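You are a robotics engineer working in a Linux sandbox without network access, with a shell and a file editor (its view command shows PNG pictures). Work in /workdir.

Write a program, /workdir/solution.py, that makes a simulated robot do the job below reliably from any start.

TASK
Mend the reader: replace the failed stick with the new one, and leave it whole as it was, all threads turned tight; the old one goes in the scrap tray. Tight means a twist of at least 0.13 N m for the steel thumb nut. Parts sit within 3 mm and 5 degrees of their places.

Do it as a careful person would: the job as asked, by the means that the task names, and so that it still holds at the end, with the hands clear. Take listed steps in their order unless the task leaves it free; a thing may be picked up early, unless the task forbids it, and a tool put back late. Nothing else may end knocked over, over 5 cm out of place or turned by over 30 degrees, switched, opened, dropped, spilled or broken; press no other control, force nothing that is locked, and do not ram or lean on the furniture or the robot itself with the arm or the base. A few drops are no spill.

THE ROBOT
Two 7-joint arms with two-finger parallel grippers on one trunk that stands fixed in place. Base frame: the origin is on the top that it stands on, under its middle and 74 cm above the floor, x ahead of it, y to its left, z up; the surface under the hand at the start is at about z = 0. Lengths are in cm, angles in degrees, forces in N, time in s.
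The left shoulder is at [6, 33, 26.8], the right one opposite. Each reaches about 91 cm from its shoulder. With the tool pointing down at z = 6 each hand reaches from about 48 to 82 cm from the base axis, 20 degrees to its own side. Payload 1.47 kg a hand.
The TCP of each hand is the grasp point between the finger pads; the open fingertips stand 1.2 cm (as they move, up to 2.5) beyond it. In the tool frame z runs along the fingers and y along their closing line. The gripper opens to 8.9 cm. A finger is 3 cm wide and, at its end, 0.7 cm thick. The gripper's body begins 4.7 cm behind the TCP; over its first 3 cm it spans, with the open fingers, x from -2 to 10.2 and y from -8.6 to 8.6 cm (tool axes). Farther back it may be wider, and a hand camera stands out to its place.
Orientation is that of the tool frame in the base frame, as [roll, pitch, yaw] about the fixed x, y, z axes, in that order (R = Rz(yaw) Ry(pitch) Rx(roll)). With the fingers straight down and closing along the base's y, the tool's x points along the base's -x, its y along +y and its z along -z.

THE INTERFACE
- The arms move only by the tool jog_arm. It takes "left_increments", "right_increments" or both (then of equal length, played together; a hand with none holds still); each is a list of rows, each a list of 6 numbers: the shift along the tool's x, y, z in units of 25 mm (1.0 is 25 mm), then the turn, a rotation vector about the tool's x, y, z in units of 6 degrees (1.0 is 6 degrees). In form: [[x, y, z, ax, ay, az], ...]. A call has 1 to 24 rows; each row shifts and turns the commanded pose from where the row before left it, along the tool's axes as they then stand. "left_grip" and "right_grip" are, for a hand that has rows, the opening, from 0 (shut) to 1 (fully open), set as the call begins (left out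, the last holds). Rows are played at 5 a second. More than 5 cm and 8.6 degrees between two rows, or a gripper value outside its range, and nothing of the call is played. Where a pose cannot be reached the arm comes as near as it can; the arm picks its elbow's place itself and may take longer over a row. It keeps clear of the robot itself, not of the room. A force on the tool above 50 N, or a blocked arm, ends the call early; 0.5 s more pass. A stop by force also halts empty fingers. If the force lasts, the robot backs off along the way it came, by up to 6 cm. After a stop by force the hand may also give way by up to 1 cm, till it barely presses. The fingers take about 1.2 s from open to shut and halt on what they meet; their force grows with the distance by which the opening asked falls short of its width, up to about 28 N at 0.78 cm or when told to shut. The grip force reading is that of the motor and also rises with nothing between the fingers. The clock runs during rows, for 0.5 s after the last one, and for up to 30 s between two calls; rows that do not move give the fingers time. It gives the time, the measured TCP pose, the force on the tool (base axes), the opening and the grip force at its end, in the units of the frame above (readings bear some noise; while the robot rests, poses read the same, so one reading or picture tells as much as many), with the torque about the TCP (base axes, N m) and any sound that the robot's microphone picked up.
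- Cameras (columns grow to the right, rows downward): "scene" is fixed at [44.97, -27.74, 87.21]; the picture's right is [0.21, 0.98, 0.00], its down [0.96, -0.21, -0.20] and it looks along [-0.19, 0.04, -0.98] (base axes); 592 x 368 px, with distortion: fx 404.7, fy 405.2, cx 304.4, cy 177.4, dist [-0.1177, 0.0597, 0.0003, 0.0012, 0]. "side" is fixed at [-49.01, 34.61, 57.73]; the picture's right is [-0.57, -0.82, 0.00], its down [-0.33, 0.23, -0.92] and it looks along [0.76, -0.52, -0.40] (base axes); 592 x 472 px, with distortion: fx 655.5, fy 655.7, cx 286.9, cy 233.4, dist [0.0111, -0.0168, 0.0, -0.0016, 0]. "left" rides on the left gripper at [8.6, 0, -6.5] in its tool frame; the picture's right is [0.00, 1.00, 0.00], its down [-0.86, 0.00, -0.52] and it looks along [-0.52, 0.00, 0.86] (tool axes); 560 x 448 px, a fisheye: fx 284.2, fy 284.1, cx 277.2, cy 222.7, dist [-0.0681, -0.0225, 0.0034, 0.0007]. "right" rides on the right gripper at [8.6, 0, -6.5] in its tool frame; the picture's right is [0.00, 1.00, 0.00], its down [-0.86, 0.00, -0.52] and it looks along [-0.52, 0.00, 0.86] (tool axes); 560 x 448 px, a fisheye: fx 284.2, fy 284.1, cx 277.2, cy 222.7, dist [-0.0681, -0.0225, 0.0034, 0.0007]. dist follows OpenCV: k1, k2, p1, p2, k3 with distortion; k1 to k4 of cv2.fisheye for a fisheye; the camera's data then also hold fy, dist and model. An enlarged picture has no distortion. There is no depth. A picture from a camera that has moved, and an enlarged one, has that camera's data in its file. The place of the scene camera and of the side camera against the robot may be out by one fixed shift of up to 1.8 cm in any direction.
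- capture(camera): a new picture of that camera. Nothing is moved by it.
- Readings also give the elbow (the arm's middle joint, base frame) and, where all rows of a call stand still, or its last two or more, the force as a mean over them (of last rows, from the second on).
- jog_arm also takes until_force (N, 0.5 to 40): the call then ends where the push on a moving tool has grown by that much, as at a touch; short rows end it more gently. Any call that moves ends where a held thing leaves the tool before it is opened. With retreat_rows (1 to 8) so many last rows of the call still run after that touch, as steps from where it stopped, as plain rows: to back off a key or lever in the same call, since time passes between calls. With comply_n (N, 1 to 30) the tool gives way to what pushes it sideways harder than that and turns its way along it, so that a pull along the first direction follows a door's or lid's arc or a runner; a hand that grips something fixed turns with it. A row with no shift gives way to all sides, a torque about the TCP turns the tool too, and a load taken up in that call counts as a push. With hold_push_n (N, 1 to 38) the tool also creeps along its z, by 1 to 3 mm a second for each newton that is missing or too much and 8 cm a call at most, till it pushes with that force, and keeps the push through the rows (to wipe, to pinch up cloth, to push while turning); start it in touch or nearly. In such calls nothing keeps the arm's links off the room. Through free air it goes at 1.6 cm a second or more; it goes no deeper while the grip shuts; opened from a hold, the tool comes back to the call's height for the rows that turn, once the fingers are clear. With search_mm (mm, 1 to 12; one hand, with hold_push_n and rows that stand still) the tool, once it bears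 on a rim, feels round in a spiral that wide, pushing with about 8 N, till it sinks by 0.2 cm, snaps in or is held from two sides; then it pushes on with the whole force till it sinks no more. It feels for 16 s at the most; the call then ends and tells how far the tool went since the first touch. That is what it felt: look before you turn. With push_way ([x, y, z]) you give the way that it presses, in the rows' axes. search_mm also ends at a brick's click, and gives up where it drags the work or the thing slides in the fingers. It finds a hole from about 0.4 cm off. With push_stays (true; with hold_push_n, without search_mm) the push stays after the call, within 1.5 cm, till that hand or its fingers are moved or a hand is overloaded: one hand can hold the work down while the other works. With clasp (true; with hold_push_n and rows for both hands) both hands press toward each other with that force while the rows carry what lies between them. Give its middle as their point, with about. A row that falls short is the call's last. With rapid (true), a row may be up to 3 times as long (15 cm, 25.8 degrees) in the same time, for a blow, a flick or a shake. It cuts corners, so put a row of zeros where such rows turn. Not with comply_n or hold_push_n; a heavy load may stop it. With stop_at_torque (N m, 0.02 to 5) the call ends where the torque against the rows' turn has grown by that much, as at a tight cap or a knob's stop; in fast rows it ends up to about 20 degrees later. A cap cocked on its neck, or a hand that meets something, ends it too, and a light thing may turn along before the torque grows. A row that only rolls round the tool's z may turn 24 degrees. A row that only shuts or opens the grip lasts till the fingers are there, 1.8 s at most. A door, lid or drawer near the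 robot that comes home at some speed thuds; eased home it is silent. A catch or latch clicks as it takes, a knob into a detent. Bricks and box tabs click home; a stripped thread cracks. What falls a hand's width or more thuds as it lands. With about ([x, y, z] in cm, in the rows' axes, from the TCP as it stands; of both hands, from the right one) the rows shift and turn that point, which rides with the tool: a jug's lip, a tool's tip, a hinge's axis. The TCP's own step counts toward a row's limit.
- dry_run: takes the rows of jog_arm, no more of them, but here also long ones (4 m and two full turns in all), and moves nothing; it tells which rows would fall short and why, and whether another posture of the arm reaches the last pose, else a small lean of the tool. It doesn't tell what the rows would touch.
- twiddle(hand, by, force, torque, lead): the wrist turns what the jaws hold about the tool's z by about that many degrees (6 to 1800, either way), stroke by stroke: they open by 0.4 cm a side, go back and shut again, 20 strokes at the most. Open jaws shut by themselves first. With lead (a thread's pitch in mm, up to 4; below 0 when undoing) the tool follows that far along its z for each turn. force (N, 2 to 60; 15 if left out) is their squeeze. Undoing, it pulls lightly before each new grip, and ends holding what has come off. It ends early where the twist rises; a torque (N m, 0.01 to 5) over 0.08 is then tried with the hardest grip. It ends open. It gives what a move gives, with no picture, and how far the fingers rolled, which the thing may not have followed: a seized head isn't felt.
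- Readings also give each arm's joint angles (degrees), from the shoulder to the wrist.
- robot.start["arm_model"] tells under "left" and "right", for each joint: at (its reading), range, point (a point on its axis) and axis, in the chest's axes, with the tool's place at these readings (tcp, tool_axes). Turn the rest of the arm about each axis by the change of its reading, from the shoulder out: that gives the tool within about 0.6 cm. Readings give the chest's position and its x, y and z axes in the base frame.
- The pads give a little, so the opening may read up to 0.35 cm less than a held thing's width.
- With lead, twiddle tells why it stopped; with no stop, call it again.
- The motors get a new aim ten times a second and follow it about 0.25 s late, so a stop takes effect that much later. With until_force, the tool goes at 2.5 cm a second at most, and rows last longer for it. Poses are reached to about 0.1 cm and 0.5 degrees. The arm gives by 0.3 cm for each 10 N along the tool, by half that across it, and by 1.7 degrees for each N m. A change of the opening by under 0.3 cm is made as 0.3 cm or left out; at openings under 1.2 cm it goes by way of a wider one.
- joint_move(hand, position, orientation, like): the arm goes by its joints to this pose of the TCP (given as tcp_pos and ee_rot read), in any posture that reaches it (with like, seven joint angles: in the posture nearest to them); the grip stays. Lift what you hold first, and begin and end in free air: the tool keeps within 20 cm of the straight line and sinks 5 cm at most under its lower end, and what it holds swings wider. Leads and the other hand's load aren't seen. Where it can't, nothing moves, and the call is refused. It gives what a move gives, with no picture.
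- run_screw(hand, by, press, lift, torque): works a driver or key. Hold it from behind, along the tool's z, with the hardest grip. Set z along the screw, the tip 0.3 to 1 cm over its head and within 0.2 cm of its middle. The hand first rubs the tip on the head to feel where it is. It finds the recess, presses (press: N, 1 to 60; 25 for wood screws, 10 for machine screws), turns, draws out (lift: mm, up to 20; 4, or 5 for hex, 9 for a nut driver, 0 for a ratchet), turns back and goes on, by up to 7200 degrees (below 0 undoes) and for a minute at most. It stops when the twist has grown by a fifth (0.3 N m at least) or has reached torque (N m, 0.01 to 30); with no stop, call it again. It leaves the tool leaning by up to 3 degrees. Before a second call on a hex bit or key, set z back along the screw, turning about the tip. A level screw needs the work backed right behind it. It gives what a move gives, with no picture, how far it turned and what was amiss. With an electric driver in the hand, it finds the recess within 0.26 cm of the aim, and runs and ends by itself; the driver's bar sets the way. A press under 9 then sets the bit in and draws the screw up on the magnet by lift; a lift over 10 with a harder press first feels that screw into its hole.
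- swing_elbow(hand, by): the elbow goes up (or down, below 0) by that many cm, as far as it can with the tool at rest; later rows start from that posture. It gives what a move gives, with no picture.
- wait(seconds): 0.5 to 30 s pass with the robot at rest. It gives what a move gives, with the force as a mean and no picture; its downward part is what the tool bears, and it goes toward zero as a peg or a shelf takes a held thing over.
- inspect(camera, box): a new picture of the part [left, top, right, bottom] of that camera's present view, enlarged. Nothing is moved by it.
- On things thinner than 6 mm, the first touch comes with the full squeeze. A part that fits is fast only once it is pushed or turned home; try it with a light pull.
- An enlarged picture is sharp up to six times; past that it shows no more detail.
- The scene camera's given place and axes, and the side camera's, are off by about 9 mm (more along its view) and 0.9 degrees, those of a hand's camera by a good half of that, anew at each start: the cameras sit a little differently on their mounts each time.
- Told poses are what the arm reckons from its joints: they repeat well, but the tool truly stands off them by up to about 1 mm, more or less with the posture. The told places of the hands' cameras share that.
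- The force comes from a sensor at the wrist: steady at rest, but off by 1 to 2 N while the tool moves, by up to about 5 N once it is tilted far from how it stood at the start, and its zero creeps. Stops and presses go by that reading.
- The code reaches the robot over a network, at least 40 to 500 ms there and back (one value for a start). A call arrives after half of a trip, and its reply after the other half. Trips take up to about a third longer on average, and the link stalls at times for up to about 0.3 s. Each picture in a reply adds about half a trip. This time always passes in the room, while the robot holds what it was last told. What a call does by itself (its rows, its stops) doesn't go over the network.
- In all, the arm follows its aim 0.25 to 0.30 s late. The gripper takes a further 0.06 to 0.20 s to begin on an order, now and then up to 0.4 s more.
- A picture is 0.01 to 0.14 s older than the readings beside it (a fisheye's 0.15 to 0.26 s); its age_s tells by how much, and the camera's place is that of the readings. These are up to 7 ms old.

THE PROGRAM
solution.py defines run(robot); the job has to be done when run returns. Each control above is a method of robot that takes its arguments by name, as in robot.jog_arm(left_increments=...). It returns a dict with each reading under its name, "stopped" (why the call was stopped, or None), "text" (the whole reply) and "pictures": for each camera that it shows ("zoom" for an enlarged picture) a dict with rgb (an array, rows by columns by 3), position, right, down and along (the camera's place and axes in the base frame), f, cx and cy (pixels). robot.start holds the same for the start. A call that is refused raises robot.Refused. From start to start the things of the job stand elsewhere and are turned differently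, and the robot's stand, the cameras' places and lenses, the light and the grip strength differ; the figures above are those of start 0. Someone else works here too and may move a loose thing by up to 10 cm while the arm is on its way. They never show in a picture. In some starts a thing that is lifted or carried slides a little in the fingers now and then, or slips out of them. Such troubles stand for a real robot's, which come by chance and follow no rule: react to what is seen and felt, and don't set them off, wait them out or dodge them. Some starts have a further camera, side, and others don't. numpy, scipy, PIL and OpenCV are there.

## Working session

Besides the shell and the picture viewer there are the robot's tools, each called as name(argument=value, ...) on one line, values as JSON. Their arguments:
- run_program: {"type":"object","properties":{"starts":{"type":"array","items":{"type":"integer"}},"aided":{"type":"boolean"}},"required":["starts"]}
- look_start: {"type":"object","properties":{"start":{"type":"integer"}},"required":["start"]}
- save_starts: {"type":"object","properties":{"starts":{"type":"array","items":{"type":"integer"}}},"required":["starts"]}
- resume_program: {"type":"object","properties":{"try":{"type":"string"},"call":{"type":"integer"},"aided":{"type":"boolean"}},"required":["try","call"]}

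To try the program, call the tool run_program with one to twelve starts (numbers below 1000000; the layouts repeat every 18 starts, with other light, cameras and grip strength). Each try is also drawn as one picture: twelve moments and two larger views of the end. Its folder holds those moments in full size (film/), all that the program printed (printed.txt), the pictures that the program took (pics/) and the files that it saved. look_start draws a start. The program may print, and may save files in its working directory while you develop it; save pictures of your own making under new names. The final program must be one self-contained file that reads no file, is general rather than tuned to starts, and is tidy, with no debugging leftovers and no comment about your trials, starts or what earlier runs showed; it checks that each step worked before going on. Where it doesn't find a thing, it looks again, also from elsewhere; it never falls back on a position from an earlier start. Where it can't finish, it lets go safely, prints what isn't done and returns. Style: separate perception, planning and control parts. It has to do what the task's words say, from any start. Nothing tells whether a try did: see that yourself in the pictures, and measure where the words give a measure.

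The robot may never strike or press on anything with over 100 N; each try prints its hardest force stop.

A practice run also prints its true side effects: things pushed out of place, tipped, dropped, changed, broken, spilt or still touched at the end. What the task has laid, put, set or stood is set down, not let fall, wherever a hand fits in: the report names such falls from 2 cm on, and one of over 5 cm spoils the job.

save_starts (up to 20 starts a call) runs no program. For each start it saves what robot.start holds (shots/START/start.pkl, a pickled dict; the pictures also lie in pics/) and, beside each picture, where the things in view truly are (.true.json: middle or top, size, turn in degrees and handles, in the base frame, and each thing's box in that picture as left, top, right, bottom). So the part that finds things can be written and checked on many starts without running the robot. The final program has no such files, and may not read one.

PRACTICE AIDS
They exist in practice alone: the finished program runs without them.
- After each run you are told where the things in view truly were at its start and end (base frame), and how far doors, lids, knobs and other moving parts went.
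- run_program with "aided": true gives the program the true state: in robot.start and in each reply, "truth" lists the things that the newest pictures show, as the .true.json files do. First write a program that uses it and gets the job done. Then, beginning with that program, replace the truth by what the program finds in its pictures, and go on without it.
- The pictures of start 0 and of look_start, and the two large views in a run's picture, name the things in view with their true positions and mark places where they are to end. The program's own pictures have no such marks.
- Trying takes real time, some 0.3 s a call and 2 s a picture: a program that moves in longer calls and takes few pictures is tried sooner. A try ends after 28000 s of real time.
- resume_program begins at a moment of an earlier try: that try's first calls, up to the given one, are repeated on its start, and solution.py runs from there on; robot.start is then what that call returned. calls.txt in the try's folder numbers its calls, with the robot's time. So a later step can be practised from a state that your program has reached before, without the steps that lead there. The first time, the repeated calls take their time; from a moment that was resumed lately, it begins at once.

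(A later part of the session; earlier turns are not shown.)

View /workdir/dev/m.png

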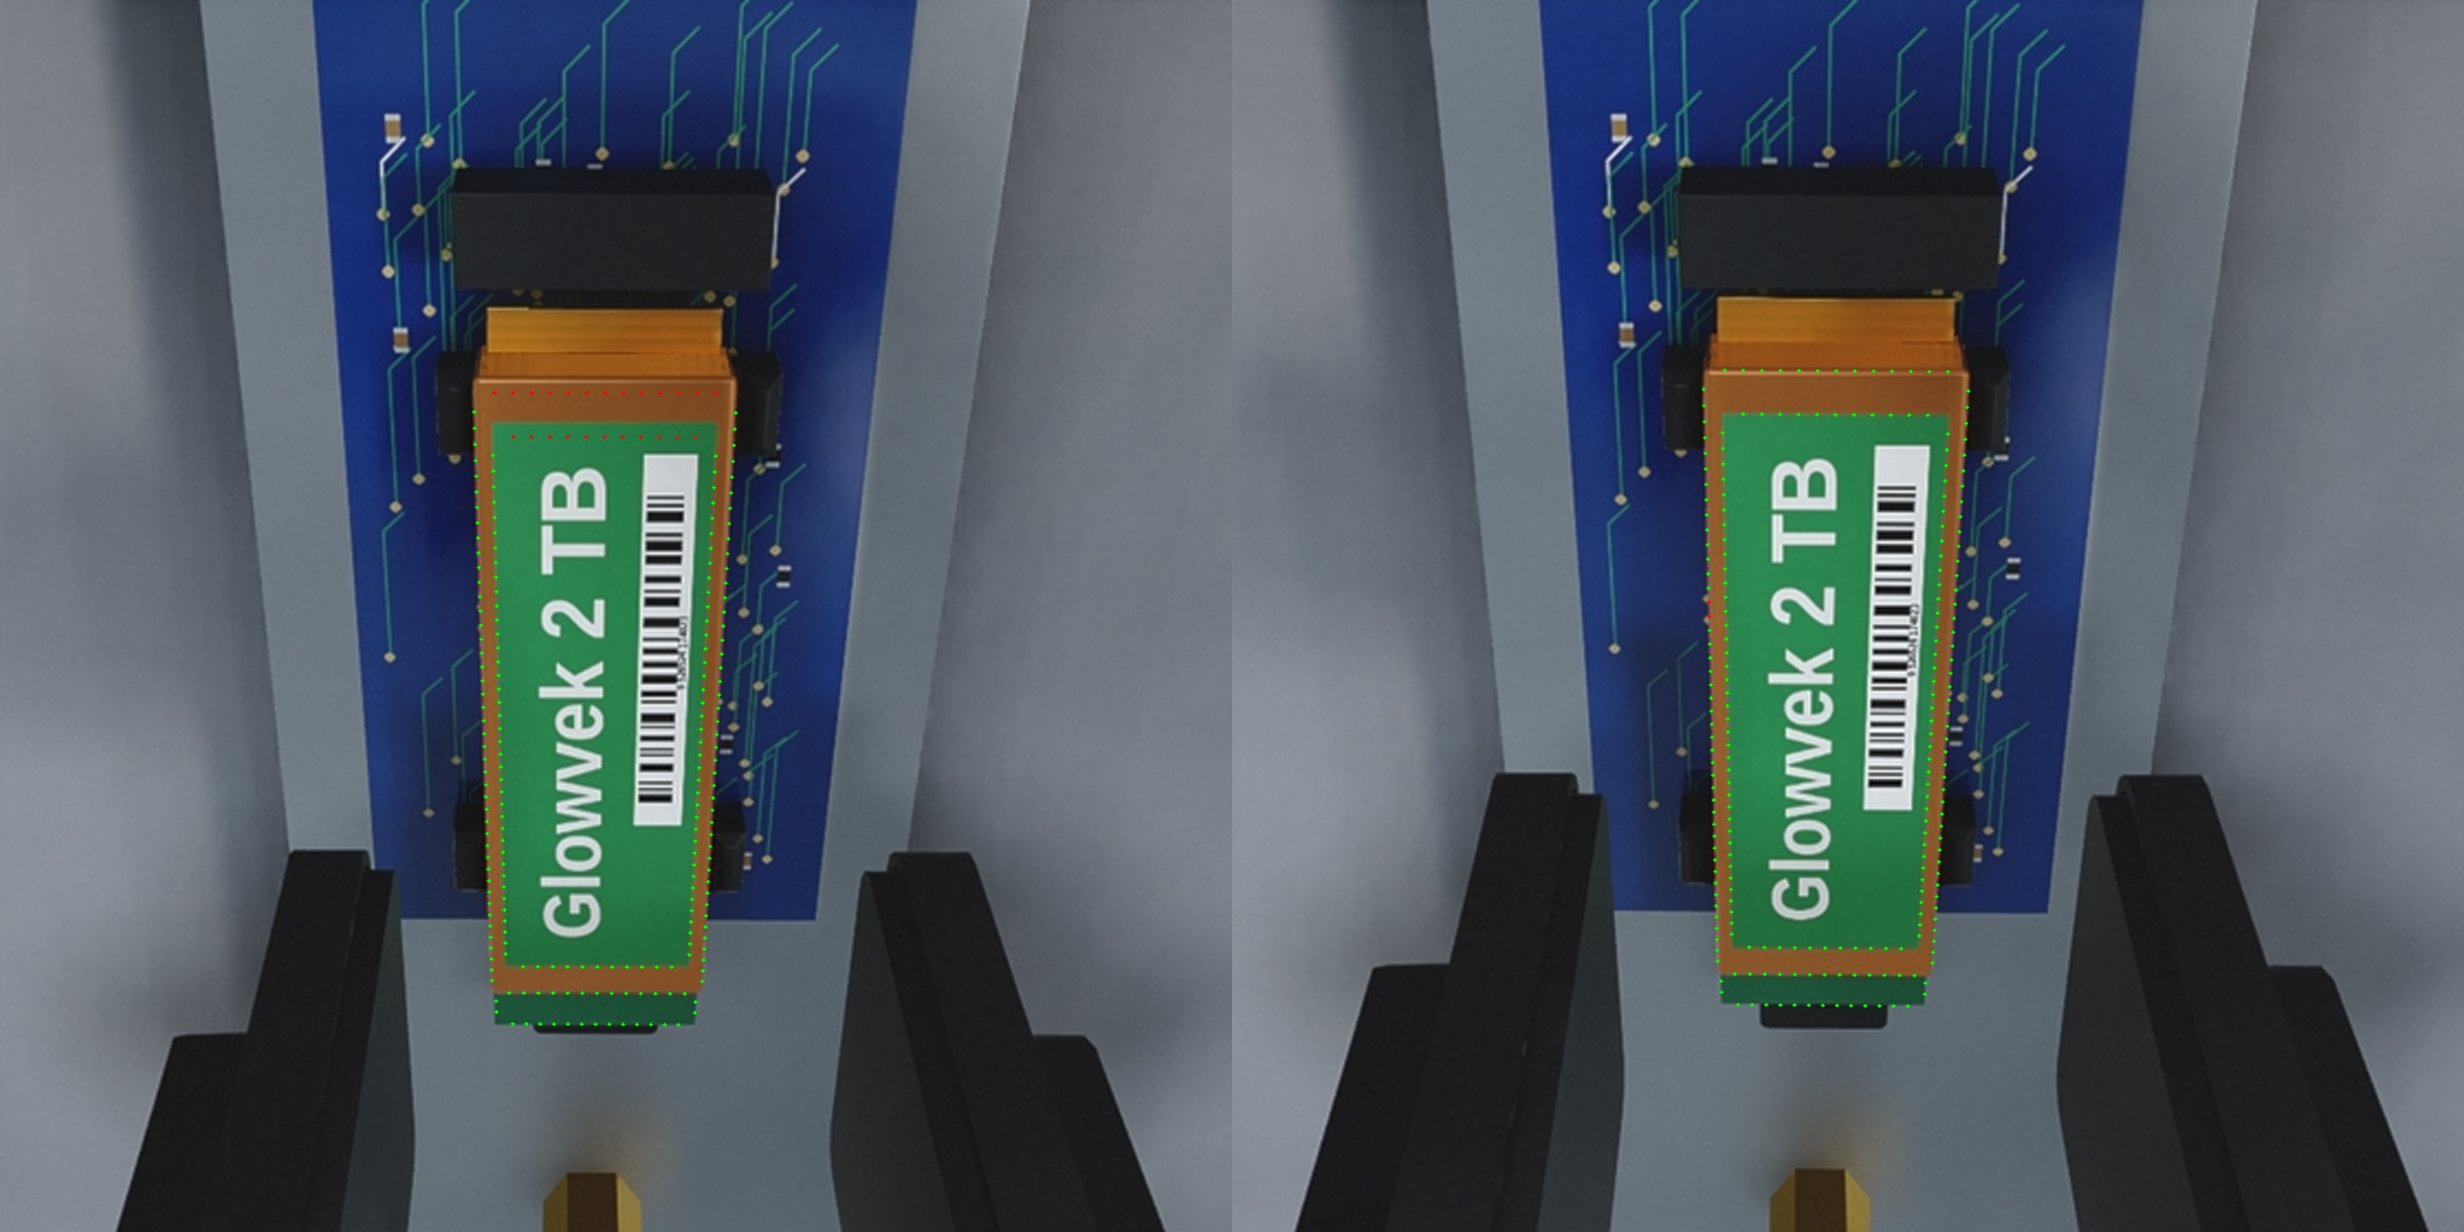

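```bash
cd /workdir && wc -l src/*.py dev/*.py && cat src/00_head.py src/10_parts.py
```

```text
   166 src/00_head.py
   228 src/10_parts.py
   246 src/20_vision.py
   156 src/25_search.py
   119 src/27_world.py
    98 src/30_arms.py
   243 src/33_planner.py
   104 src/36_grasps.py
   227 src/40_arm.py
   135 src/43_scout.py
   192 src/46_handler.py
   335 src/50_job.py
    12 dev/build.py
    11 dev/ed.py
   129 dev/lib.py
    27 dev/m1.py
    43 dev/m2.py
    65 dev/measure.py
    16 dev/mont.py
    27 dev/offline.py
    45 dev/p_twist.py
    19 dev/prof.py
    65 dev/shapes0.py
    22 dev/t_body.py
    13 dev/t_col.py
    13 dev/t_floor.py
    13 dev/t_pair.py
    34 dev/t_plan.py
    10 dev/t_refit.py
     9 dev/t_search.py
    20 dev/t_sep.py
     9 dev/t_views.py
   135 dev/tail.py
     9 dev/truth.py
    18 dev/undefined.py
     5 dev/views.py
  3018 total
"""Mends the M.2 stick reader: takes it apart, swaps the stick and builds it up again.

Lengths are in cm, angles in degrees, forces in N.  Poses are 4 x 4 matrices in the
robot's base frame.  The file has five parts: geometry, part models, perception,
planning and control; the job itself is at the end.
"""
import collections
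import copy
import functools
import itertools

import cv2
import numpy as np
from scipy.spatial.transform import Rotation

HANDS = ("left", "right")


class Failure(Exception):
    """A step did not work."""


class Dropped(Failure):
    """A part has left the fingers."""


def other_hand(hand):
    return HANDS[hand == "left"]


# ======================================================================================
# Geometry
# ======================================================================================

def shift(x=0.0, y=0.0, z=0.0):
    pose = np.eye(4)
    pose[:3, 3] = x, y, z
    return pose


def turn(x=0.0, y=0.0, z=0.0):
    """The pose of a rotation vector given in degrees."""
    pose = np.eye(4)
    pose[:3, :3] = Rotation.from_rotvec(np.radians([x, y, z])).as_matrix()
    return pose


def flat(x, y, z, yaw):
    return shift(x, y, z) @ turn(z=yaw)


def nudge(pose, step):
    """The pose moved by [x, y, z, ax, ay, az] along and about its own axes."""
    return pose @ shift(*step[:3]) @ turn(*step[3:])


def inverse(pose):
    back = np.eye(4)
    back[:3, :3] = pose[:3, :3].T
    back[:3, 3] = -pose[:3, :3].T @ pose[:3, 3]
    return back


def between(start, end):
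    """The step that nudges one pose into another."""
    change = inverse(start) @ end
    return np.r_[change[:3, 3], np.degrees(Rotation.from_matrix(change[:3, :3]).as_rotvec())]


def apart(first, second):
    """Distance and angle between two poses."""
    step = between(first, second)
    return np.linalg.norm(step[:3]), np.linalg.norm(step[3:])


def carry(pose, points):
    return np.asarray(points, float) @ pose[:3, :3].T + pose[:3, 3]


def place_of(pose):
    return pose[:3, 3].copy()


def yaw_of(pose):
    return np.degrees(np.arctan2(pose[1, 0], pose[0, 0]))


def lean_of(pose):
    """Angle between the pose's z and the vertical."""
    return np.degrees(np.arccos(np.clip(pose[2, 2], -1, 1)))


def raised(pose, height):
    return shift(z=height) @ pose


def wrap(angle):
    return (angle + 180) % 360 - 180


def unit(vectors):
    return vectors / np.maximum(np.linalg.norm(vectors, axis=-1, keepdims=True), 1e-9)


def pointing_down(azimuth, tilt=0.0):
    """A tool with its camera toward the azimuth; tilt > 0 leans the wrist to that side."""
    return turn(z=azimuth) @ turn(y=tilt) @ turn(x=180)


def rectangle(x0, x1, half):
    return np.array([[x0, -half], [x1, -half], [x1, half], [x0, half]], float)


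def polygon(x, y, radius, sides=16, phase=0.0):
    angles = np.radians(phase) + np.arange(sides) * 2 * np.pi / sides
    return np.c_[x + radius * np.cos(angles), y + radius * np.sin(angles)]


class Solid:
    """A convex body, as the half spaces normal . point <= offset."""

    def __init__(self, normals, offsets):
        self.normals, self.offsets = normals, offsets

    @classmethod
    def prism(cls, outline, bottom, top):
        sides = np.roll(outline, -1, 0) - outline
        normals = unit(np.c_[sides[:, 1], -sides[:, 0], np.zeros(len(sides))])
        offsets = (normals[:, :2] * outline).sum(1)
        return cls(np.vstack([normals, [0, 0, 1], [0, 0, -1]]), np.r_[offsets, top, -bottom])

    @classmethod
    def box(cls, x, y, z):
        return cls(np.vstack([np.eye(3), -np.eye(3)]),
                   np.array([x[1], y[1], z[1], -x[0], -y[0], -z[0]], float))

    def moved(self, pose):
        normals = self.normals @ pose[:3, :3].T
        return Solid(normals, self.offsets + normals @ pose[:3, 3])

    def grown(self, margin):
        return Solid(self.normals, self.offsets + margin)

    def distance(self, points):
        """A lower bound of each point's distance; below 0 inside."""
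        return (points @ self.normals.T - self.offsets).max(-1)

    def hides(self, points, eye):
        """Whether the body lies between each point and the eye."""
        near = points @ self.normals.T - self.offsets + 0.004
        far = self.normals @ eye - self.offsets + 0.004
        slope = far - near
        crossing = -near / np.where(np.abs(slope) < 1e-9, 1e-9, slope)
        enters = np.where(slope < 0, crossing, 0).max(1)
        leaves = np.where(slope >= 0, crossing, 1).min(1)
        return np.maximum(enters, 0) < np.minimum(leaves, 1)


class Ball:
    def __init__(self, middle, radius):
        self.middle, self.radius = middle, radius

    def hides(self, points, eye):
        """Whether the ball lies on the line from each point to the eye."""
        toward = self.middle - eye
        return unit(points - eye) @ toward > np.sqrt(max(toward @ toward - self.radius ** 2, 0))
# ======================================================================================
# Part models.  Each part's frame lies under its middle, x along it; the reader's x
# points to the socket.
# ======================================================================================

STUD_X, STUD_TOP, PLATE_TOP = 8.0, 3.9, 1.2
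NUTS = ("first nut", "second nut")
SEATS = {"old stick": shift(0.6, 0, 1.4), "new stick": shift(0.6, 0, 1.4), "plug": shift(-4.2, 0, 1.62),
         "heat sink": shift(z=2.2), "hood": shift(z=2.6),
         "first nut": shift(-STUD_X, 0, 2.9), "second nut": shift(STUD_X, 0, 2.9)}
THREAD_LENGTH = 0.5     # a nut that has run off its thread rests this much above its seat
STICK_TRAVEL = 0.57     # a stick lifts out this far behind its seat
NUT_HEIGHT, STICK_HEIGHT, PIN_LENGTH, TRAY_FLOOR = 1.1, 0.8, 0.8, 0.4


class Shape:
    """What the cameras can see of a part: edges, round rods, solids and coloured spots.

    face: the height of the face by which it is best known from above.
    repeat: the turn after which it looks the same, 0 for a round part.
    echoes: shifts along x that bring some of its edges onto others.
    """

    def __init__(self, face, repeat, spacing=0.2, echoes=()):
        self.face, self.repeat, self.spacing, self.echoes = face, repeat, spacing, echoes
        self.points, self.tangents, self.weights = np.zeros((0, 3)), np.zeros((0, 3)), np.zeros(0)
        self.rods, self.blocks, self.solids, self.spots = [], [], [], {}

    @property
    def radius(self):
        return np.linalg.norm(self.points[:, :2], axis=1).max()

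    def _add(self, points, tangents, weight):
        self.points = np.vstack([self.points, points])
        self.tangents = np.vstack([self.tangents, tangents])
        self.weights = np.r_[self.weights, np.full(len(points), weight)]

    def line(self, start, end, weight=1.0, trim=0.1):
        start, end = np.array(start, float), np.array(end, float)
        length, way = np.linalg.norm(end - start), unit(end - start)
        count = max(2, round((length - 2 * trim) / self.spacing))
        steps = trim + (np.arange(count) + 0.5) / count * (length - 2 * trim)
        self._add(start + steps[:, None] * way, np.tile(way, (count, 1)), weight)

    def loop(self, outline, z, weight=1.0, trim=0.1, sides=None):
        for side in range(len(outline)) if sides is None else sides:
            self.line([*outline[side], z], [*outline[(side + 1) % len(outline)], z], weight, trim)

    def circle(self, x, y, z, radius, weight=1.0):
        ring = polygon(0, 0, 1, max(16, round(2 * np.pi * radius / self.spacing)), 4)
        self._add(np.c_[[x, y] + radius * ring, np.full(len(ring), z)],
                  np.c_[-ring[:, 1], ring[:, 0], np.zeros(len(ring))], weight)

    def rod(self, x, y, radius, bottom, top, weight=1.0):
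        self.rods.append((np.array([x, y]), radius, bottom, top, weight))
        self.block(polygon(x, y, radius - 0.005), bottom, top)

    def block(self, outline, bottom, top):
        self.blocks.append((outline, bottom, top))
        self.solids.append(Solid.prism(outline, bottom, top))

    def slab(self, outline, bottom, top, trim=0.1):
        self.loop(outline, top, trim=trim)
        self.block(outline, bottom, top)

    def paint(self, colour, xs, ys, z):
        spots = np.array(list(itertools.product(xs, ys, [z])), float)
        self.spots[colour] = np.vstack([self.spots.get(colour, np.zeros((0, 3))), spots])

    def corners(self):
        return np.vstack([np.c_[outline, np.full(len(outline), z)]
                          for outline, bottom, top in self.blocks for z in (bottom, top)])

    def edges_for(self, eye):
        """All edge points with their tangents and weights; a rod's sides depend on the eye."""
        points, tangents, weights = [self.points], [self.tangents], [self.weights]
        for middle, radius, bottom, top, weight in self.rods:
            toward = eye[:2] - middle
            if weight and np.linalg.norm(toward) > 4 * radius:
                heights = np.linspace(bottom + 0.1, top - 0.1, 8)
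                for side in (-1, 1):
                    angle = np.arctan2(toward[1], toward[0]) + side * np.arccos(radius / np.linalg.norm(toward))
                    foot = middle + radius * np.array([np.cos(angle), np.sin(angle)])
                    points.append(np.c_[np.tile(foot, (8, 1)), heights])
                    tangents.append(np.tile([0.0, 0.0, 1.0], (8, 1)))
                    weights.append(np.full(8, weight))
        return np.vstack(points), np.vstack(tangents), np.concatenate(weights)

    def add(self, other, pose):
        """Takes in another shape that stands upright at this pose."""
        rotation, (x, y, z) = pose[:2, :2].T, place_of(pose)
        self.points = np.vstack([self.points, carry(pose, other.points)])
        self.tangents = np.vstack([self.tangents, other.tangents @ pose[:3, :3].T])
        self.weights = np.r_[self.weights, other.weights]
        self.rods += [(middle @ rotation + [x, y], radius, bottom + z, top + z, weight)
                      for middle, radius, bottom, top, weight in other.rods]
        for outline, bottom, top in other.blocks:
            self.block(outline @ rotation + [x, y], bottom + z, top + z)
        for colour, spots in other.spots.items():
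            self.spots[colour] = np.vstack([self.spots.get(colour, np.zeros((0, 3))), carry(pose, spots)])
        if other.radius > self.radius / 2 and other.face + z > self.face:
            self.face, self.repeat = other.face + z, min(self.repeat, other.repeat)


def base_shape():
    shape = Shape(PLATE_TOP, 360)
    shape.slab(rectangle(-9.4, 9.4, 3.3), 0, PLATE_TOP - 0.01)
    shape.loop(rectangle(-3.4, 6.6, 2.4), PLATE_TOP)
    shape.slab(rectangle(4.0, 4.8, 1.3), PLATE_TOP, 1.92)
    shape.paint("blue", np.linspace(-2.5, 6, 6), (-1.9, 1.9), PLATE_TOP)
    shape.paint("grey", np.linspace(-8.5, 8.5, 6), (-2.85, 2.85), PLATE_TOP)
    for x in (-STUD_X, STUD_X):
        shape.slab(polygon(x, 0, 0.6, 6, 30), PLATE_TOP, 2.2, trim=0.05)
        shape.rod(x, 0, 0.25, 2.2, STUD_TOP - 0.15)
        shape.block(polygon(x, 0, 0.17), STUD_TOP - 0.15, STUD_TOP)
    return shape


def sink_shape():
    shape = Shape(0.4, 180)
    shape.slab(rectangle(-9, 9, 2.2), 0, 0.4, trim=0.25)
    shape.loop(rectangle(-9, 9, 2.2), 0, 0.3, trim=0.25)
    shape.loop(rectangle(-3.1, 3.1, 2.15), 1.7, 0.5, sides=(0, 2))
    shape.block(rectangle(-3.1, 3.1, 2.15), 0.4, 1.7)
    for side in (-1, 1):
        shape.circle(side * STUD_X, 0, 0.4, 0.295)
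        shape.circle(side * 4.2, 0, 0.4, 0.85)
    shape.paint("grey", (-7, -6, 6, 7), (-1.5, 1.5), 0.4)
    return shape


def hood_shape():
    shape = Shape(2.4, 180)
    shape.slab(rectangle(-5.55, 5.55, 2.4), 0, 2.4, trim=0.2)
    shape.loop(rectangle(-2, 2, 2), 2.4)
    shape.slab(rectangle(-9, 9, 1.4), 0, 0.3, trim=0.2)
    shape.loop(rectangle(-9, 9, 1.4), 0, 0.3, trim=0.2)
    for side in (-1, 1):
        shape.circle(side * STUD_X, 0, 0.3, 0.295)
    shape.paint("blue", (-4.8, -3.8, -2.8, 2.8, 3.8, 4.8), (-1.6, 0, 1.6), 2.4)
    shape.paint("dark", (-1.3, 0, 1.3), (-1.3, 0, 1.3), 2.4)
    return shape


def nut_shape():
    shape = Shape(NUT_HEIGHT, 0, spacing=0.1)
    shape.circle(0, 0, NUT_HEIGHT, 1.02, 0.5)
    shape.circle(0, 0, NUT_HEIGHT, 0.28)
    shape.block(polygon(0, 0, 1.0), 0, NUT_HEIGHT)
    shape.paint("grey", (-0.5, 0.5), (-0.5, 0.5), NUT_HEIGHT)
    return shape


def plug_shape():
    shape = Shape(1.25, 0, spacing=0.1)
    shape.circle(0, 0, 1.21, 0.735, 0.5)
    shape.circle(0, 0, 0, 0.75, 0.5)
    shape.rod(0, 0, 0.75, 0, 1.2)
    shape.block(polygon(0, 0, 0.22), -PIN_LENGTH, 0)
    shape.paint("yellow", (-0.3, 0, 0.3), (-0.3, 0, 0.3), 1.25)
    return shape


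def stick_shape(label):
    shape = Shape(STICK_HEIGHT, 360, spacing=0.15, echoes=(-0.8, -0.4, 0.4, 0.8))
    shape.slab(rectangle(-3.37, 3.4, 1.1), 0, STICK_HEIGHT - 0.01)
    shape.loop(rectangle(-3.0, 3.0, 0.95), STICK_HEIGHT - 0.01)
    shape.loop(rectangle(-4.38, -3.37, 1.1), 0.22, sides=(0, 2, 3))
    shape.block(rectangle(-4.38, -3.37, 1.1), 0.1, 0.22)
    shape.block(rectangle(3.4, 3.82, 0.95), 0.1, 0.22)
    shape.paint(label, (-2.75, 2.75), (-0.6, 0, 0.6), STICK_HEIGHT)
    shape.paint("green", (-4.2, -3.9), (-0.7, 0, 0.7), 0.22)
    return shape


def tray_shape():
    shape = Shape(2.2, 180, spacing=0.3)
    shape.loop(rectangle(-6.5, 6.5, 3.75), 2.2, trim=1.0)
    shape.block(rectangle(-6.3, 6.3, 3.55), 0, TRAY_FLOOR)
    for side in (-1, 1):
        shape.block(rectangle(-6.4, 6.4, 0.15) + [0, side * 3.5], 0, 2.1)
        shape.block(rectangle(-0.15, 0.15, 3.6) + [side * 6.25, 0], 0, 2.1)
    shape.paint("red", np.linspace(-5.5, 5.5, 6), (-2.8, 2.8), 2.2)
    shape.paint("red", (-5.5, 5.5), (-1, 1), 2.2)
    return shape


SHAPES = {"reader": base_shape(), "heat sink": sink_shape(), "hood": hood_shape(), "plug": plug_shape(),
          "first nut": nut_shape(), "second nut": nut_shape(), "tray": tray_shape(),
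          "old stick": stick_shape("red"), "new stick": stick_shape("green")}


def finger_reach(opening):
    """How far the fingertips stand beyond the TCP."""
    return np.sqrt(5.5 ** 2 - (opening / 2 - 0.9) ** 2) - 3.0


def hand_boxes(opening):
    """The hand as boxes (x, y, z) in the tool frame: four for the fingers, then the rest."""
    tip, half = finger_reach(opening), opening / 2
    knuckle = 5.3 + 0.38 * opening
    boxes = []
    for side in (-1, 1):
        boxes.append(((-1.6, 1.6), sorted((side * half, side * (half + 0.75))), (tip - 4.7, tip)))
        boxes.append(((-0.9, 0.9), sorted((side * half, side * (half + 1.6))), (tip - 4.7, tip - 1.15)))
    return boxes + [((-1.8, 1.8), (-half - 2.2, half + 2.2), (-5.0, tip - 3.8)),
                    ((-1.8, 1.8), (-knuckle, knuckle), (-8.5, -4.0)),
                    ((-2.9, 2.9), (-5.2, 5.2), (-8.5, -4.7)),
                    ((-3.8, 3.8), (-5.3, 5.3), (-18.5, -8.5)),
                    ((-5.7, -3.4), (-2.2, 2.2), (-12.7, -8.5)),
                    ((3.8, 8.0), (-0.6, 0.6), (-14.0, -8.5)),
                    ((7.4, 11.2), (-1.8, 1.8), (-10.5, -6.8)),
                    ((-3.9, 3.9), (-3.9, 3.9), (-29.5, -18.5))]


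def hand_solids(tool, opening):
    return [Solid.box(*box).moved(tool) for box in hand_boxes(opening)]


def box_edges(box, spacing):
    """Points along a box's edges."""
    axes = [np.linspace(low, high, int((high - low) / spacing) + 2) for low, high in box]
    grid = np.array(list(itertools.product(*axes)))
    return grid[sum(np.isin(grid[:, k], box[k]) * 1 for k in range(3)) >= 2]


def hand_points(opening):
    return np.vstack([box_edges(box, 1.2) for box in hand_boxes(opening)])
```

```bash
cd /workdir && cat src/20_vision.py src/25_search.py
```

```text
# ======================================================================================
# Perception
# ======================================================================================

def camera_pose(picture):
    pose = np.eye(4)
    axes = np.column_stack([picture["right"], picture["down"], picture["along"]])
    pose[:3, :3] = Rotation.from_matrix(axes).as_matrix()
    pose[:3, 3] = picture["position"]
    return pose


class View:
    """A picture, the camera that took it and the bodies that may stand in its way."""

    def __init__(self, picture, pose, screens=(), tool=None):
        self.lens = {key: value for key, value in picture.items() if key != "rgb"}
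        self.rgb = np.ascontiguousarray(picture["rgb"])
        self.pose, self.screens, self.tool = pose, list(screens), tool
        self.size = np.array(self.rgb.shape[1::-1])
        self.smooth = cv2.GaussianBlur(self.rgb.astype(np.float32), (0, 0), 1.0)

    @property
    def eye(self):
        return self.pose[:3, 3]

    def project(self, points):
        return project(self.lens, self.pose, points)

    def scale(self, point):
        """Pixels for each cm at this point."""
        return self.lens["f"] / np.linalg.norm(point - self.eye)

    def sees(self, points, solids=(), border=3):
        pixels = self.project(points)
        seen = ((pixels > border) & (pixels < self.size - 1 - border)).all(1)
        seen &= unit(points - self.eye) @ self.pose[:3, 2] > 0.45
        for solid in itertools.chain(solids, self.screens):
            seen[seen] = ~solid.hides(points[seen], self.eye)
        return seen

    def colours(self, pixels):
        """The smoothed colours at an array of pixels of shape (rows, columns, 2)."""
        return cv2.remap(self.smooth, pixels.astype(np.float32), None, cv2.INTER_LINEAR,
                         borderMode=cv2.BORDER_REPLICATE)


def project(lens, pose, points):
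    local = (points - pose[:3, 3]) @ pose[:3, :3]
    xy = local[..., :2] / np.maximum(local[..., 2:], 1e-3)
    model, k = lens.get("model"), lens.get("dist")
    if model == "fisheye":
        radius = np.maximum(np.linalg.norm(xy, axis=-1, keepdims=True), 1e-9)
        angle = np.arctan(radius)
        xy = xy / radius * angle * np.polyval([k[3], k[2], k[1], k[0], 1], angle ** 2)
    elif k is not None:
        x, y = xy[..., 0], xy[..., 1]
        square = np.minimum(x * x + y * y, 4.0)
        gain = np.polyval([k[4], k[1], k[0], 1], square)
        xy = np.stack([x * gain + 2 * k[2] * x * y + k[3] * (square + 2 * x * x),
                       y * gain + k[2] * (square + 2 * y * y) + 2 * k[3] * x * y], -1)
    return xy * [lens["f"], lens.get("fy", lens["f"])] + [lens["cx"], lens["cy"]]


class Camera:
    """Takes whole or enlarged pictures with one of the robot's cameras."""

    def __init__(self, robot, name):
        picture = robot.start["pictures"][name]
        self.robot, self.name = robot, name
        self.first = View(picture, camera_pose(picture))

    def view(self, pose, screens, points=None, tool=None):
        """A view from this pose, enlarged to the points if there are any."""
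        if points is None:
            return View(self.robot.capture(camera=self.name)["pictures"][self.name], pose, screens, tool)
        size = self.first.size
        pixels = np.clip(project(self.first.lens, pose, points), 0, size)
        low, high = pixels.min(0), pixels.max(0)
        half = np.minimum(max((high - low)[0] / 2, (high - low)[1] / 1.6, 45) * np.array([1, 0.8]), size / 2 - 1)
        middle = np.clip((low + high) / 2, half, size - half)
        box = [int(value) for value in (*(middle - half), *(middle + half))]
        return View(self.robot.inspect(camera=self.name, box=box)["pictures"]["zoom"], pose, screens, tool)


class Outline:
    """The edge points of a shape that one view shows, and the picture's contrast across them."""

    PITCH = 0.5     # pixels between the samples across an edge

    def __init__(self, view, shape, pose, reach, others=()):
        points, tangents, weights = shape.edges_for(carry(inverse(pose), view.eye))
        world = carry(pose, points)
        solids = [solid.moved(pose) for solid in shape.solids] + list(others)
        seen = view.sees(world, solids)
        self.view, self.points, self.weights = view, points[seen], weights[seen]
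        self.lengthwise = tangents[seen, 0] ** 2
        self.share = weights[seen].sum() / weights.sum()
        self.pixels = view.project(world[seen])
        along = unit(view.project(world[seen] + 0.01 * tangents[seen] @ pose[:3, :3].T) - self.pixels)
        self.normals = np.c_[-along[:, 1], along[:, 0]]
        self.half = int(np.ceil((reach + 3) / self.PITCH))
        self.offsets = np.arange(-self.half, self.half + 1) * self.PITCH
        self.contrast = np.zeros((len(self.points), len(self.offsets)), np.float32)
        if len(self.points):
            across = self.pixels[:, None] + self.offsets[None, :, None] * self.normals[:, None]
            colours = np.mean([view.colours(across + step * along[:, None]) for step in (-2, 0, 2)], 0)
            slope = np.gradient(colours, self.PITCH, axis=1)
            self.contrast = np.linalg.norm(slope, axis=2) / np.sqrt(3)

    def offsets_at(self, pose, camera=None):
        """How far each point lies across its edge, in pixels, for another pose or camera."""
        camera = self.view.pose if camera is None else camera
        pixels = project(self.view.lens, camera, carry(pose, self.points))
        return ((pixels - self.pixels) * self.normals).sum(1)

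    def rates(self, pose):
        """The change of those offsets with each of the pose's six steps."""
        here = self.offsets_at(pose)
        return np.column_stack([(self.offsets_at(nudge(pose, 0.01 * axis)) - here) / 0.01
                                for axis in np.eye(6)])

    def ridges(self, width):
        """Near 1 on an edge of the picture, falling off within that many pixels."""
        strength = self.contrast / (self.contrast + 3.0) * self.peaks()
        span = int(2 * width / self.PITCH) + 1
        spread = np.zeros_like(strength)
        padded = np.pad(strength, ((0, 0), (span, span)))
        for k in range(-span, span + 1):
            fade = np.exp(-0.5 * (k * self.PITCH / width) ** 2)
            spread = np.maximum(spread, fade * padded[:, span + k:span + k + strength.shape[1]])
        return spread

    def peaks(self):
        c = self.contrast
        found = np.zeros(c.shape, bool)
        found[:, 1:-1] = (c[:, 1:-1] >= c[:, :-2]) & (c[:, 1:-1] > c[:, 2:]) & (c[:, 1:-1] > 1.2)
        return found

    def nearest_edges(self, offsets, width):
        """For each point the offset of the likeliest edge near it, and that edge's strength."""
        c, rows = self.contrast, np.arange(len(self.contrast))
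        merit = np.sqrt(c) * self.peaks() * np.exp(-0.5 * ((self.offsets - offsets[:, None]) / width) ** 2)
        best = np.clip(merit.argmax(1), 1, c.shape[1] - 2)
        before, peak, after = c[rows, best - 1], c[rows, best], c[rows, best + 1]
        fine = 0.5 * (before - after) / np.minimum(before - 2 * peak + after, -1e-6)
        strength = np.where(merit[rows, best] > 0.02, peak / (peak + 3.0), 0)
        return self.offsets[best] + np.clip(fine, -1, 1) * self.PITCH, strength


class Fit:
    """A shape's pose, the share of its edges that was in view and the share of those found."""

    def __init__(self, pose, seen=0.0, found=0.0):
        self.pose, self.seen, self.found = pose, seen, found


def best_on_grid(outlines, pose, spans, count):
    """The pose within the spans of its six steps that puts the most points on edges."""
    axes = [np.linspace(-span, span, count) if span else [0.0] for span in spans]
    steps = np.array(list(itertools.product(*axes)), np.float32)
    score = np.zeros(len(steps))
    for outline in outlines:
        rates = outline.rates(pose).astype(np.float32)
        cell = np.sqrt(((rates * np.array(spans) / (count - 1)) ** 2).sum(1).mean())
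        ridges = outline.ridges(max(cell, 1.0)) * outline.weights[:, None]
        index = np.rint(rates @ steps.T / outline.PITCH).astype(np.int32) + outline.half
        score += np.take_along_axis(ridges, np.clip(index, 0, 2 * outline.half), 1).sum(0)
    return nudge(pose, steps[score.argmax()])


def robust_weights(misses, strength, width):
    return strength / (1 + (misses / (0.5 * width)) ** 2) ** 2


def fit_shape(views, shape, guess, spans, slack=(0, 0, 0, 0, 0, 0), others=()):
    """Finds a shape near a guess.

    spans: how far to search along the guess's six steps (four of them at most).
    slack: how far the remaining steps are likely to be off.
    """
    def outlines_at(pose, lengths):
        reach = np.hypot(np.linalg.norm(lengths[:3]), np.radians(max(lengths[3:])) * shape.radius)
        made = [Outline(view, shape, pose, 5 + 1.3 * reach * view.scale(place_of(pose)), others)
                for view in views]
        return [outline for outline in made if len(outline.points) >= 8]

    pose, spans = guess, np.array(spans, float)
    count = 17 if np.count_nonzero(spans) <= 3 else 11
    for lengths in (spans, spans / 3, spans / 9):
        outlines = outlines_at(pose, lengths)
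        if not outlines:
            return Fit(guess)
        pose = best_on_grid(outlines, pose, lengths, count)
    outlines = outlines_at(pose, np.zeros(6))
    if not outlines:
        return Fit(guess)
    prior = 1 / np.maximum(np.maximum(spans, slack), 1e-5) ** 2
    for width in (3.0, 2.5, 2.0, 1.5, 1.5, 1.2):
        normal, pull = np.diag(prior), -prior * between(guess, pose)
        for outline in outlines:
            offsets, rates = outline.offsets_at(pose), outline.rates(pose)
            edges, strength = outline.nearest_edges(offsets, width)
            weights = 0.3 * outline.weights * robust_weights(edges - offsets, strength, width)
            normal = normal + rates.T @ (rates * weights[:, None])
            pull = pull + rates.T @ (weights * (edges - offsets))
        pose = nudge(pose, np.linalg.solve(normal, pull))
    found, total = np.full(2, 0.5), np.ones(2)    # lengthwise edges and the others, as each may match alone
    for outline in outlines:
        offsets = outline.offsets_at(pose)
        tolerance = max(1.2, 0.045 * outline.view.scale(place_of(pose)))
        edges, strength = outline.nearest_edges(offsets, tolerance)
        weights = outline.weights * np.array([outline.lengthwise, 1 - outline.lengthwise])
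        found += weights @ ((np.abs(edges - offsets) < tolerance) & (strength > 0.35))
        total += weights.sum(1)
    return Fit(pose, max(outline.share for outline in outlines), np.sqrt(np.prod(found / total)))


def fit_mount(views, shape, poses, mount):
    """A hand camera's pose on its tool, from views of one shape at rest.

    poses: the shape's pose as each view alone gives it with the mount as it stands.
    """
    matches = []
    for view, pose in zip(views, poses):
        outline = Outline(view, shape, pose, 4)
        edges, strength = outline.nearest_edges(np.zeros(len(outline.points)), 1.5)
        matches.append((outline, edges, outline.weights * robust_weights(edges, strength, 1.5)))
    start = flat(*np.mean([place_of(pose)[:2] for pose in poses], 0), 0, yaw_of(poses[0]))

    def unpack(x):
        return nudge(mount, x[:6]), nudge(start, [x[6], x[7], 0, *x[8:]])

    def misses(x):
        camera, pose = unpack(x)
        return np.concatenate([np.sqrt(weights) * (outline.offsets_at(pose, outline.view.tool @ camera) - edges)
                               for outline, edges, weights in matches])

    x = np.zeros(11)
    for _ in range(5):
        here = misses(x)
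        rates = np.column_stack([(misses(x + 0.01 * axis) - here) / 0.01 for axis in np.eye(11)])
        x = x - np.linalg.solve(rates.T @ rates + np.eye(11), rates.T @ here + x)
    return (*unpack(x), np.sqrt(np.mean(misses(x) ** 2)))


def ramp(values, low, high):
    return np.clip((values - low) / (high - low), 0, 1)


def likeness(colours, name):
    """How well an array of RGB values, rows by columns by 3, has the named colour."""
    hue, saturation, value = cv2.split(cv2.cvtColor(colours.astype(np.float32) / 255, cv2.COLOR_RGB2HSV))
    if name == "dark":
        return ramp(value, 0.5, 0.35) * ramp(saturation * value, 0.2, 0.12)
    if name == "grey":
        return ramp(saturation, 0.35, 0.2) * ramp(value, 0.1, 0.2)
    middle, spread, least = {"blue": (220, 18, 0.42), "red": (358, 14, 0.3),
                             "green": (140, 28, 0.22), "yellow": (48, 12, 0.3)}[name]
    return ramp(np.abs(wrap(hue - middle)), spread + 8, spread) * ramp(saturation, least - 0.08, least + 0.08)


def colour_match(view, shape, pose, others=()):
    """How well the shape's spots that are in view have their colours, from 0 to 1."""
    solids = [solid.moved(pose) for solid in shape.solids] + list(others)
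    scores = []
    for colour, spots in shape.spots.items():
        points = carry(pose, spots + [0, 0, 0.02])
        points = points[view.sees(points, solids)]
        if len(points):
            scores.append(likeness(view.colours(view.project(points)[None]), colour)[0])
    return np.concatenate(scores).mean() if scores else 0.4


class Grid:
    """A lattice of places on a level plane; rows run along y and columns along x."""

    def __init__(self, low, high, step):
        self.low, self.step = np.array(low[:2], float), step
        self.xs, self.ys = (np.arange(low[k], high[k], step) for k in (0, 1))
        self.shape = len(self.ys), len(self.xs)

    def points(self, z=0.0):
        x, y = np.meshgrid(self.xs, self.ys)
        return np.dstack([x, y, np.full(x.shape, z)])

    def cells(self, points):
        return (points[..., :2] - self.low) / self.step

    def read(self, values, points):
        cells = np.rint(self.cells(points)).astype(int)
        return values[np.clip(cells[..., 1], 0, self.shape[0] - 1), np.clip(cells[..., 0], 0, self.shape[1] - 1)]

    def fill(self, values, points, value):
        """Sets the cells under the points' convex hull."""
        hull = cv2.convexHull(np.rint(16 * self.cells(points)).astype(np.int32))
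        cv2.fillConvexPoly(values, hull, float(value), shift=4)

    def disc(self, radius):
        size = 2 * int(round(radius / self.step)) + 1
        return cv2.getStructuringElement(cv2.MORPH_ELLIPSE, (size, size))

    def grown(self, values, radius):
        return cv2.dilate(values.astype(np.float32), self.disc(radius))

    def closed(self, mask, radius):
        return cv2.morphologyEx(mask.astype(np.uint8), cv2.MORPH_CLOSE, self.disc(radius),
                                borderType=cv2.BORDER_REPLICATE) > 0

    def picture(self, view, z):
        """The view's colours on the plane at this height, and where the view shows that plane."""
        points = self.points(z)
        seen = view.sees(points.reshape(-1, 3)).reshape(self.shape)
        return view.colours(view.project(points)), seen


def search(view, shape, middle, reach, count=3):
    """The likeliest poses of a shape that lies on the table, anywhere within reach."""
    step = 0.1 if shape.radius < 2 else 0.2 if shape.radius < 6 else 0.3
    margin = int(shape.radius / step) + 3
    half = reach + margin * step
    grid = Grid(np.array(middle[:2]) - half, np.array(middle[:2]) + half, step)
    colours, seen = grid.picture(view, shape.face)
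    dx, dy = (cv2.Sobel(colours, cv2.CV_32F, *order, scale=1 / 8) for order in ((1, 0), (0, 1)))
    energy = (dx * dx + dy * dy).mean(2) + 1e-6
    gain = seen / energy * np.sqrt(energy) / (np.sqrt(energy) + 4)
    doubled = [cv2.GaussianBlur((gain * part.mean(2)).astype(np.float32), (0, 0), 0.8)
               for part in (dx * dx - dy * dy, 2 * dx * dy)]
    tints = {name: (likeness(colours, name) * seen).astype(np.float32) for name in shape.spots}

    def on_face(points):
        return np.abs(points[:, 2] - shape.face) < 0.7

    edges = np.flatnonzero(on_face(shape.points))
    edges = edges[np.linspace(0, len(edges) - 1, min(len(edges), 70)).astype(int)]
    spots = [(name, spot) for name, points in shape.spots.items() for spot in points[on_face(points)]]
    rows, columns = grid.shape[0] - 2 * margin, grid.shape[1] - 2 * margin

    def window(values, point):
        column, row = np.rint(point[:2] / step).astype(int) + margin
        return values[row:row + rows, column:column + columns]

    best, best_yaw = np.full((rows, columns), -9.0), np.zeros((rows, columns))
    for yaw in np.arange(0, max(shape.repeat, 1), 4 if shape.radius > 6 else 8):
        rotation = turn(z=yaw)
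        score = np.zeros((rows, columns), np.float32)
        for point, tangent in zip(carry(rotation, shape.points[edges]), carry(rotation, shape.tangents[edges])):
            angle = 2 * np.arctan2(tangent[0], -tangent[1])
            score += window(doubled[0], point) * np.float32(np.cos(angle) / len(edges))
            score += window(doubled[1], point) * np.float32(np.sin(angle) / len(edges))
        for name, spot in spots:
            score += window(tints[name], carry(rotation, spot)) * np.float32(0.6 / len(spots))
        best_yaw[score > best] = yaw
        best = np.maximum(best, score)
    poses = []
    for _ in range(count):
        row, column = np.unravel_index(best.argmax(), best.shape)
        poses.append(flat(grid.xs[column + margin], grid.ys[row + margin], 0, best_yaw[row, column]))
        cv2.circle(best, (int(column), int(row)), int(2 / step), -9.0, -1)
    return poses


Sighting = collections.namedtuple("Sighting", "rating pose")


def best_of(sightings):
    return max(sightings, key=lambda sighting: sighting.rating)


def best_fit(view, shape, guess, spans, slack, others):
    """Fits a shape near a guess; gives its rating, from 0 to 1, and its pose."""
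    def rated(start, lengths):
        fit = fit_shape([view], shape, start, lengths, np.maximum(spans, slack), others)
        colour = colour_match(view, shape, fit.pose, others)
        return Sighting(fit.found * ramp(colour, 0.1, 0.7) * min(1, fit.seen / 0.08), fit.pose)

    first = rated(guess, spans)
    return best_of([first] + [rated(first.pose @ shift(x), np.minimum(spans, (0.15, 0.1, 0.15, 1.5, 1.5, 1)))
                              for x in shape.echoes])


def identify(view, shape, guess, others=(), slack=(0, 0, 0, 0, 0, 0)):
    """Fits a shape at a rough pose, and the other way round if that is clearly better."""
    spans = (0.8, 0.8, 0, 0, 0, 5 if shape.repeat else 0)
    sighting = best_fit(view, shape, guess, spans, slack, others)
    if shape.repeat == 360:
        reverse = guess @ shift(shape.points[:, 0].min() + shape.points[:, 0].max()) @ turn(z=180)
        reverse = best_fit(view, shape, reverse, spans, slack, others)
        if reverse.rating > 1.1 * sighting.rating:
            return reverse
    return sighting


def around(pose, x, y, top):
    """The corners of a box that stands about a pose."""
    return carry(pose, list(itertools.product((-x, x), (-y, y), (0, top))))


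def frame_of(shape, pose, margin):
    """Points that frame a shape with a margin."""
    corners = shape.corners()
    return around(pose, *np.abs(corners[:, :2]).max(0) + margin, corners[:, 2].max())
```

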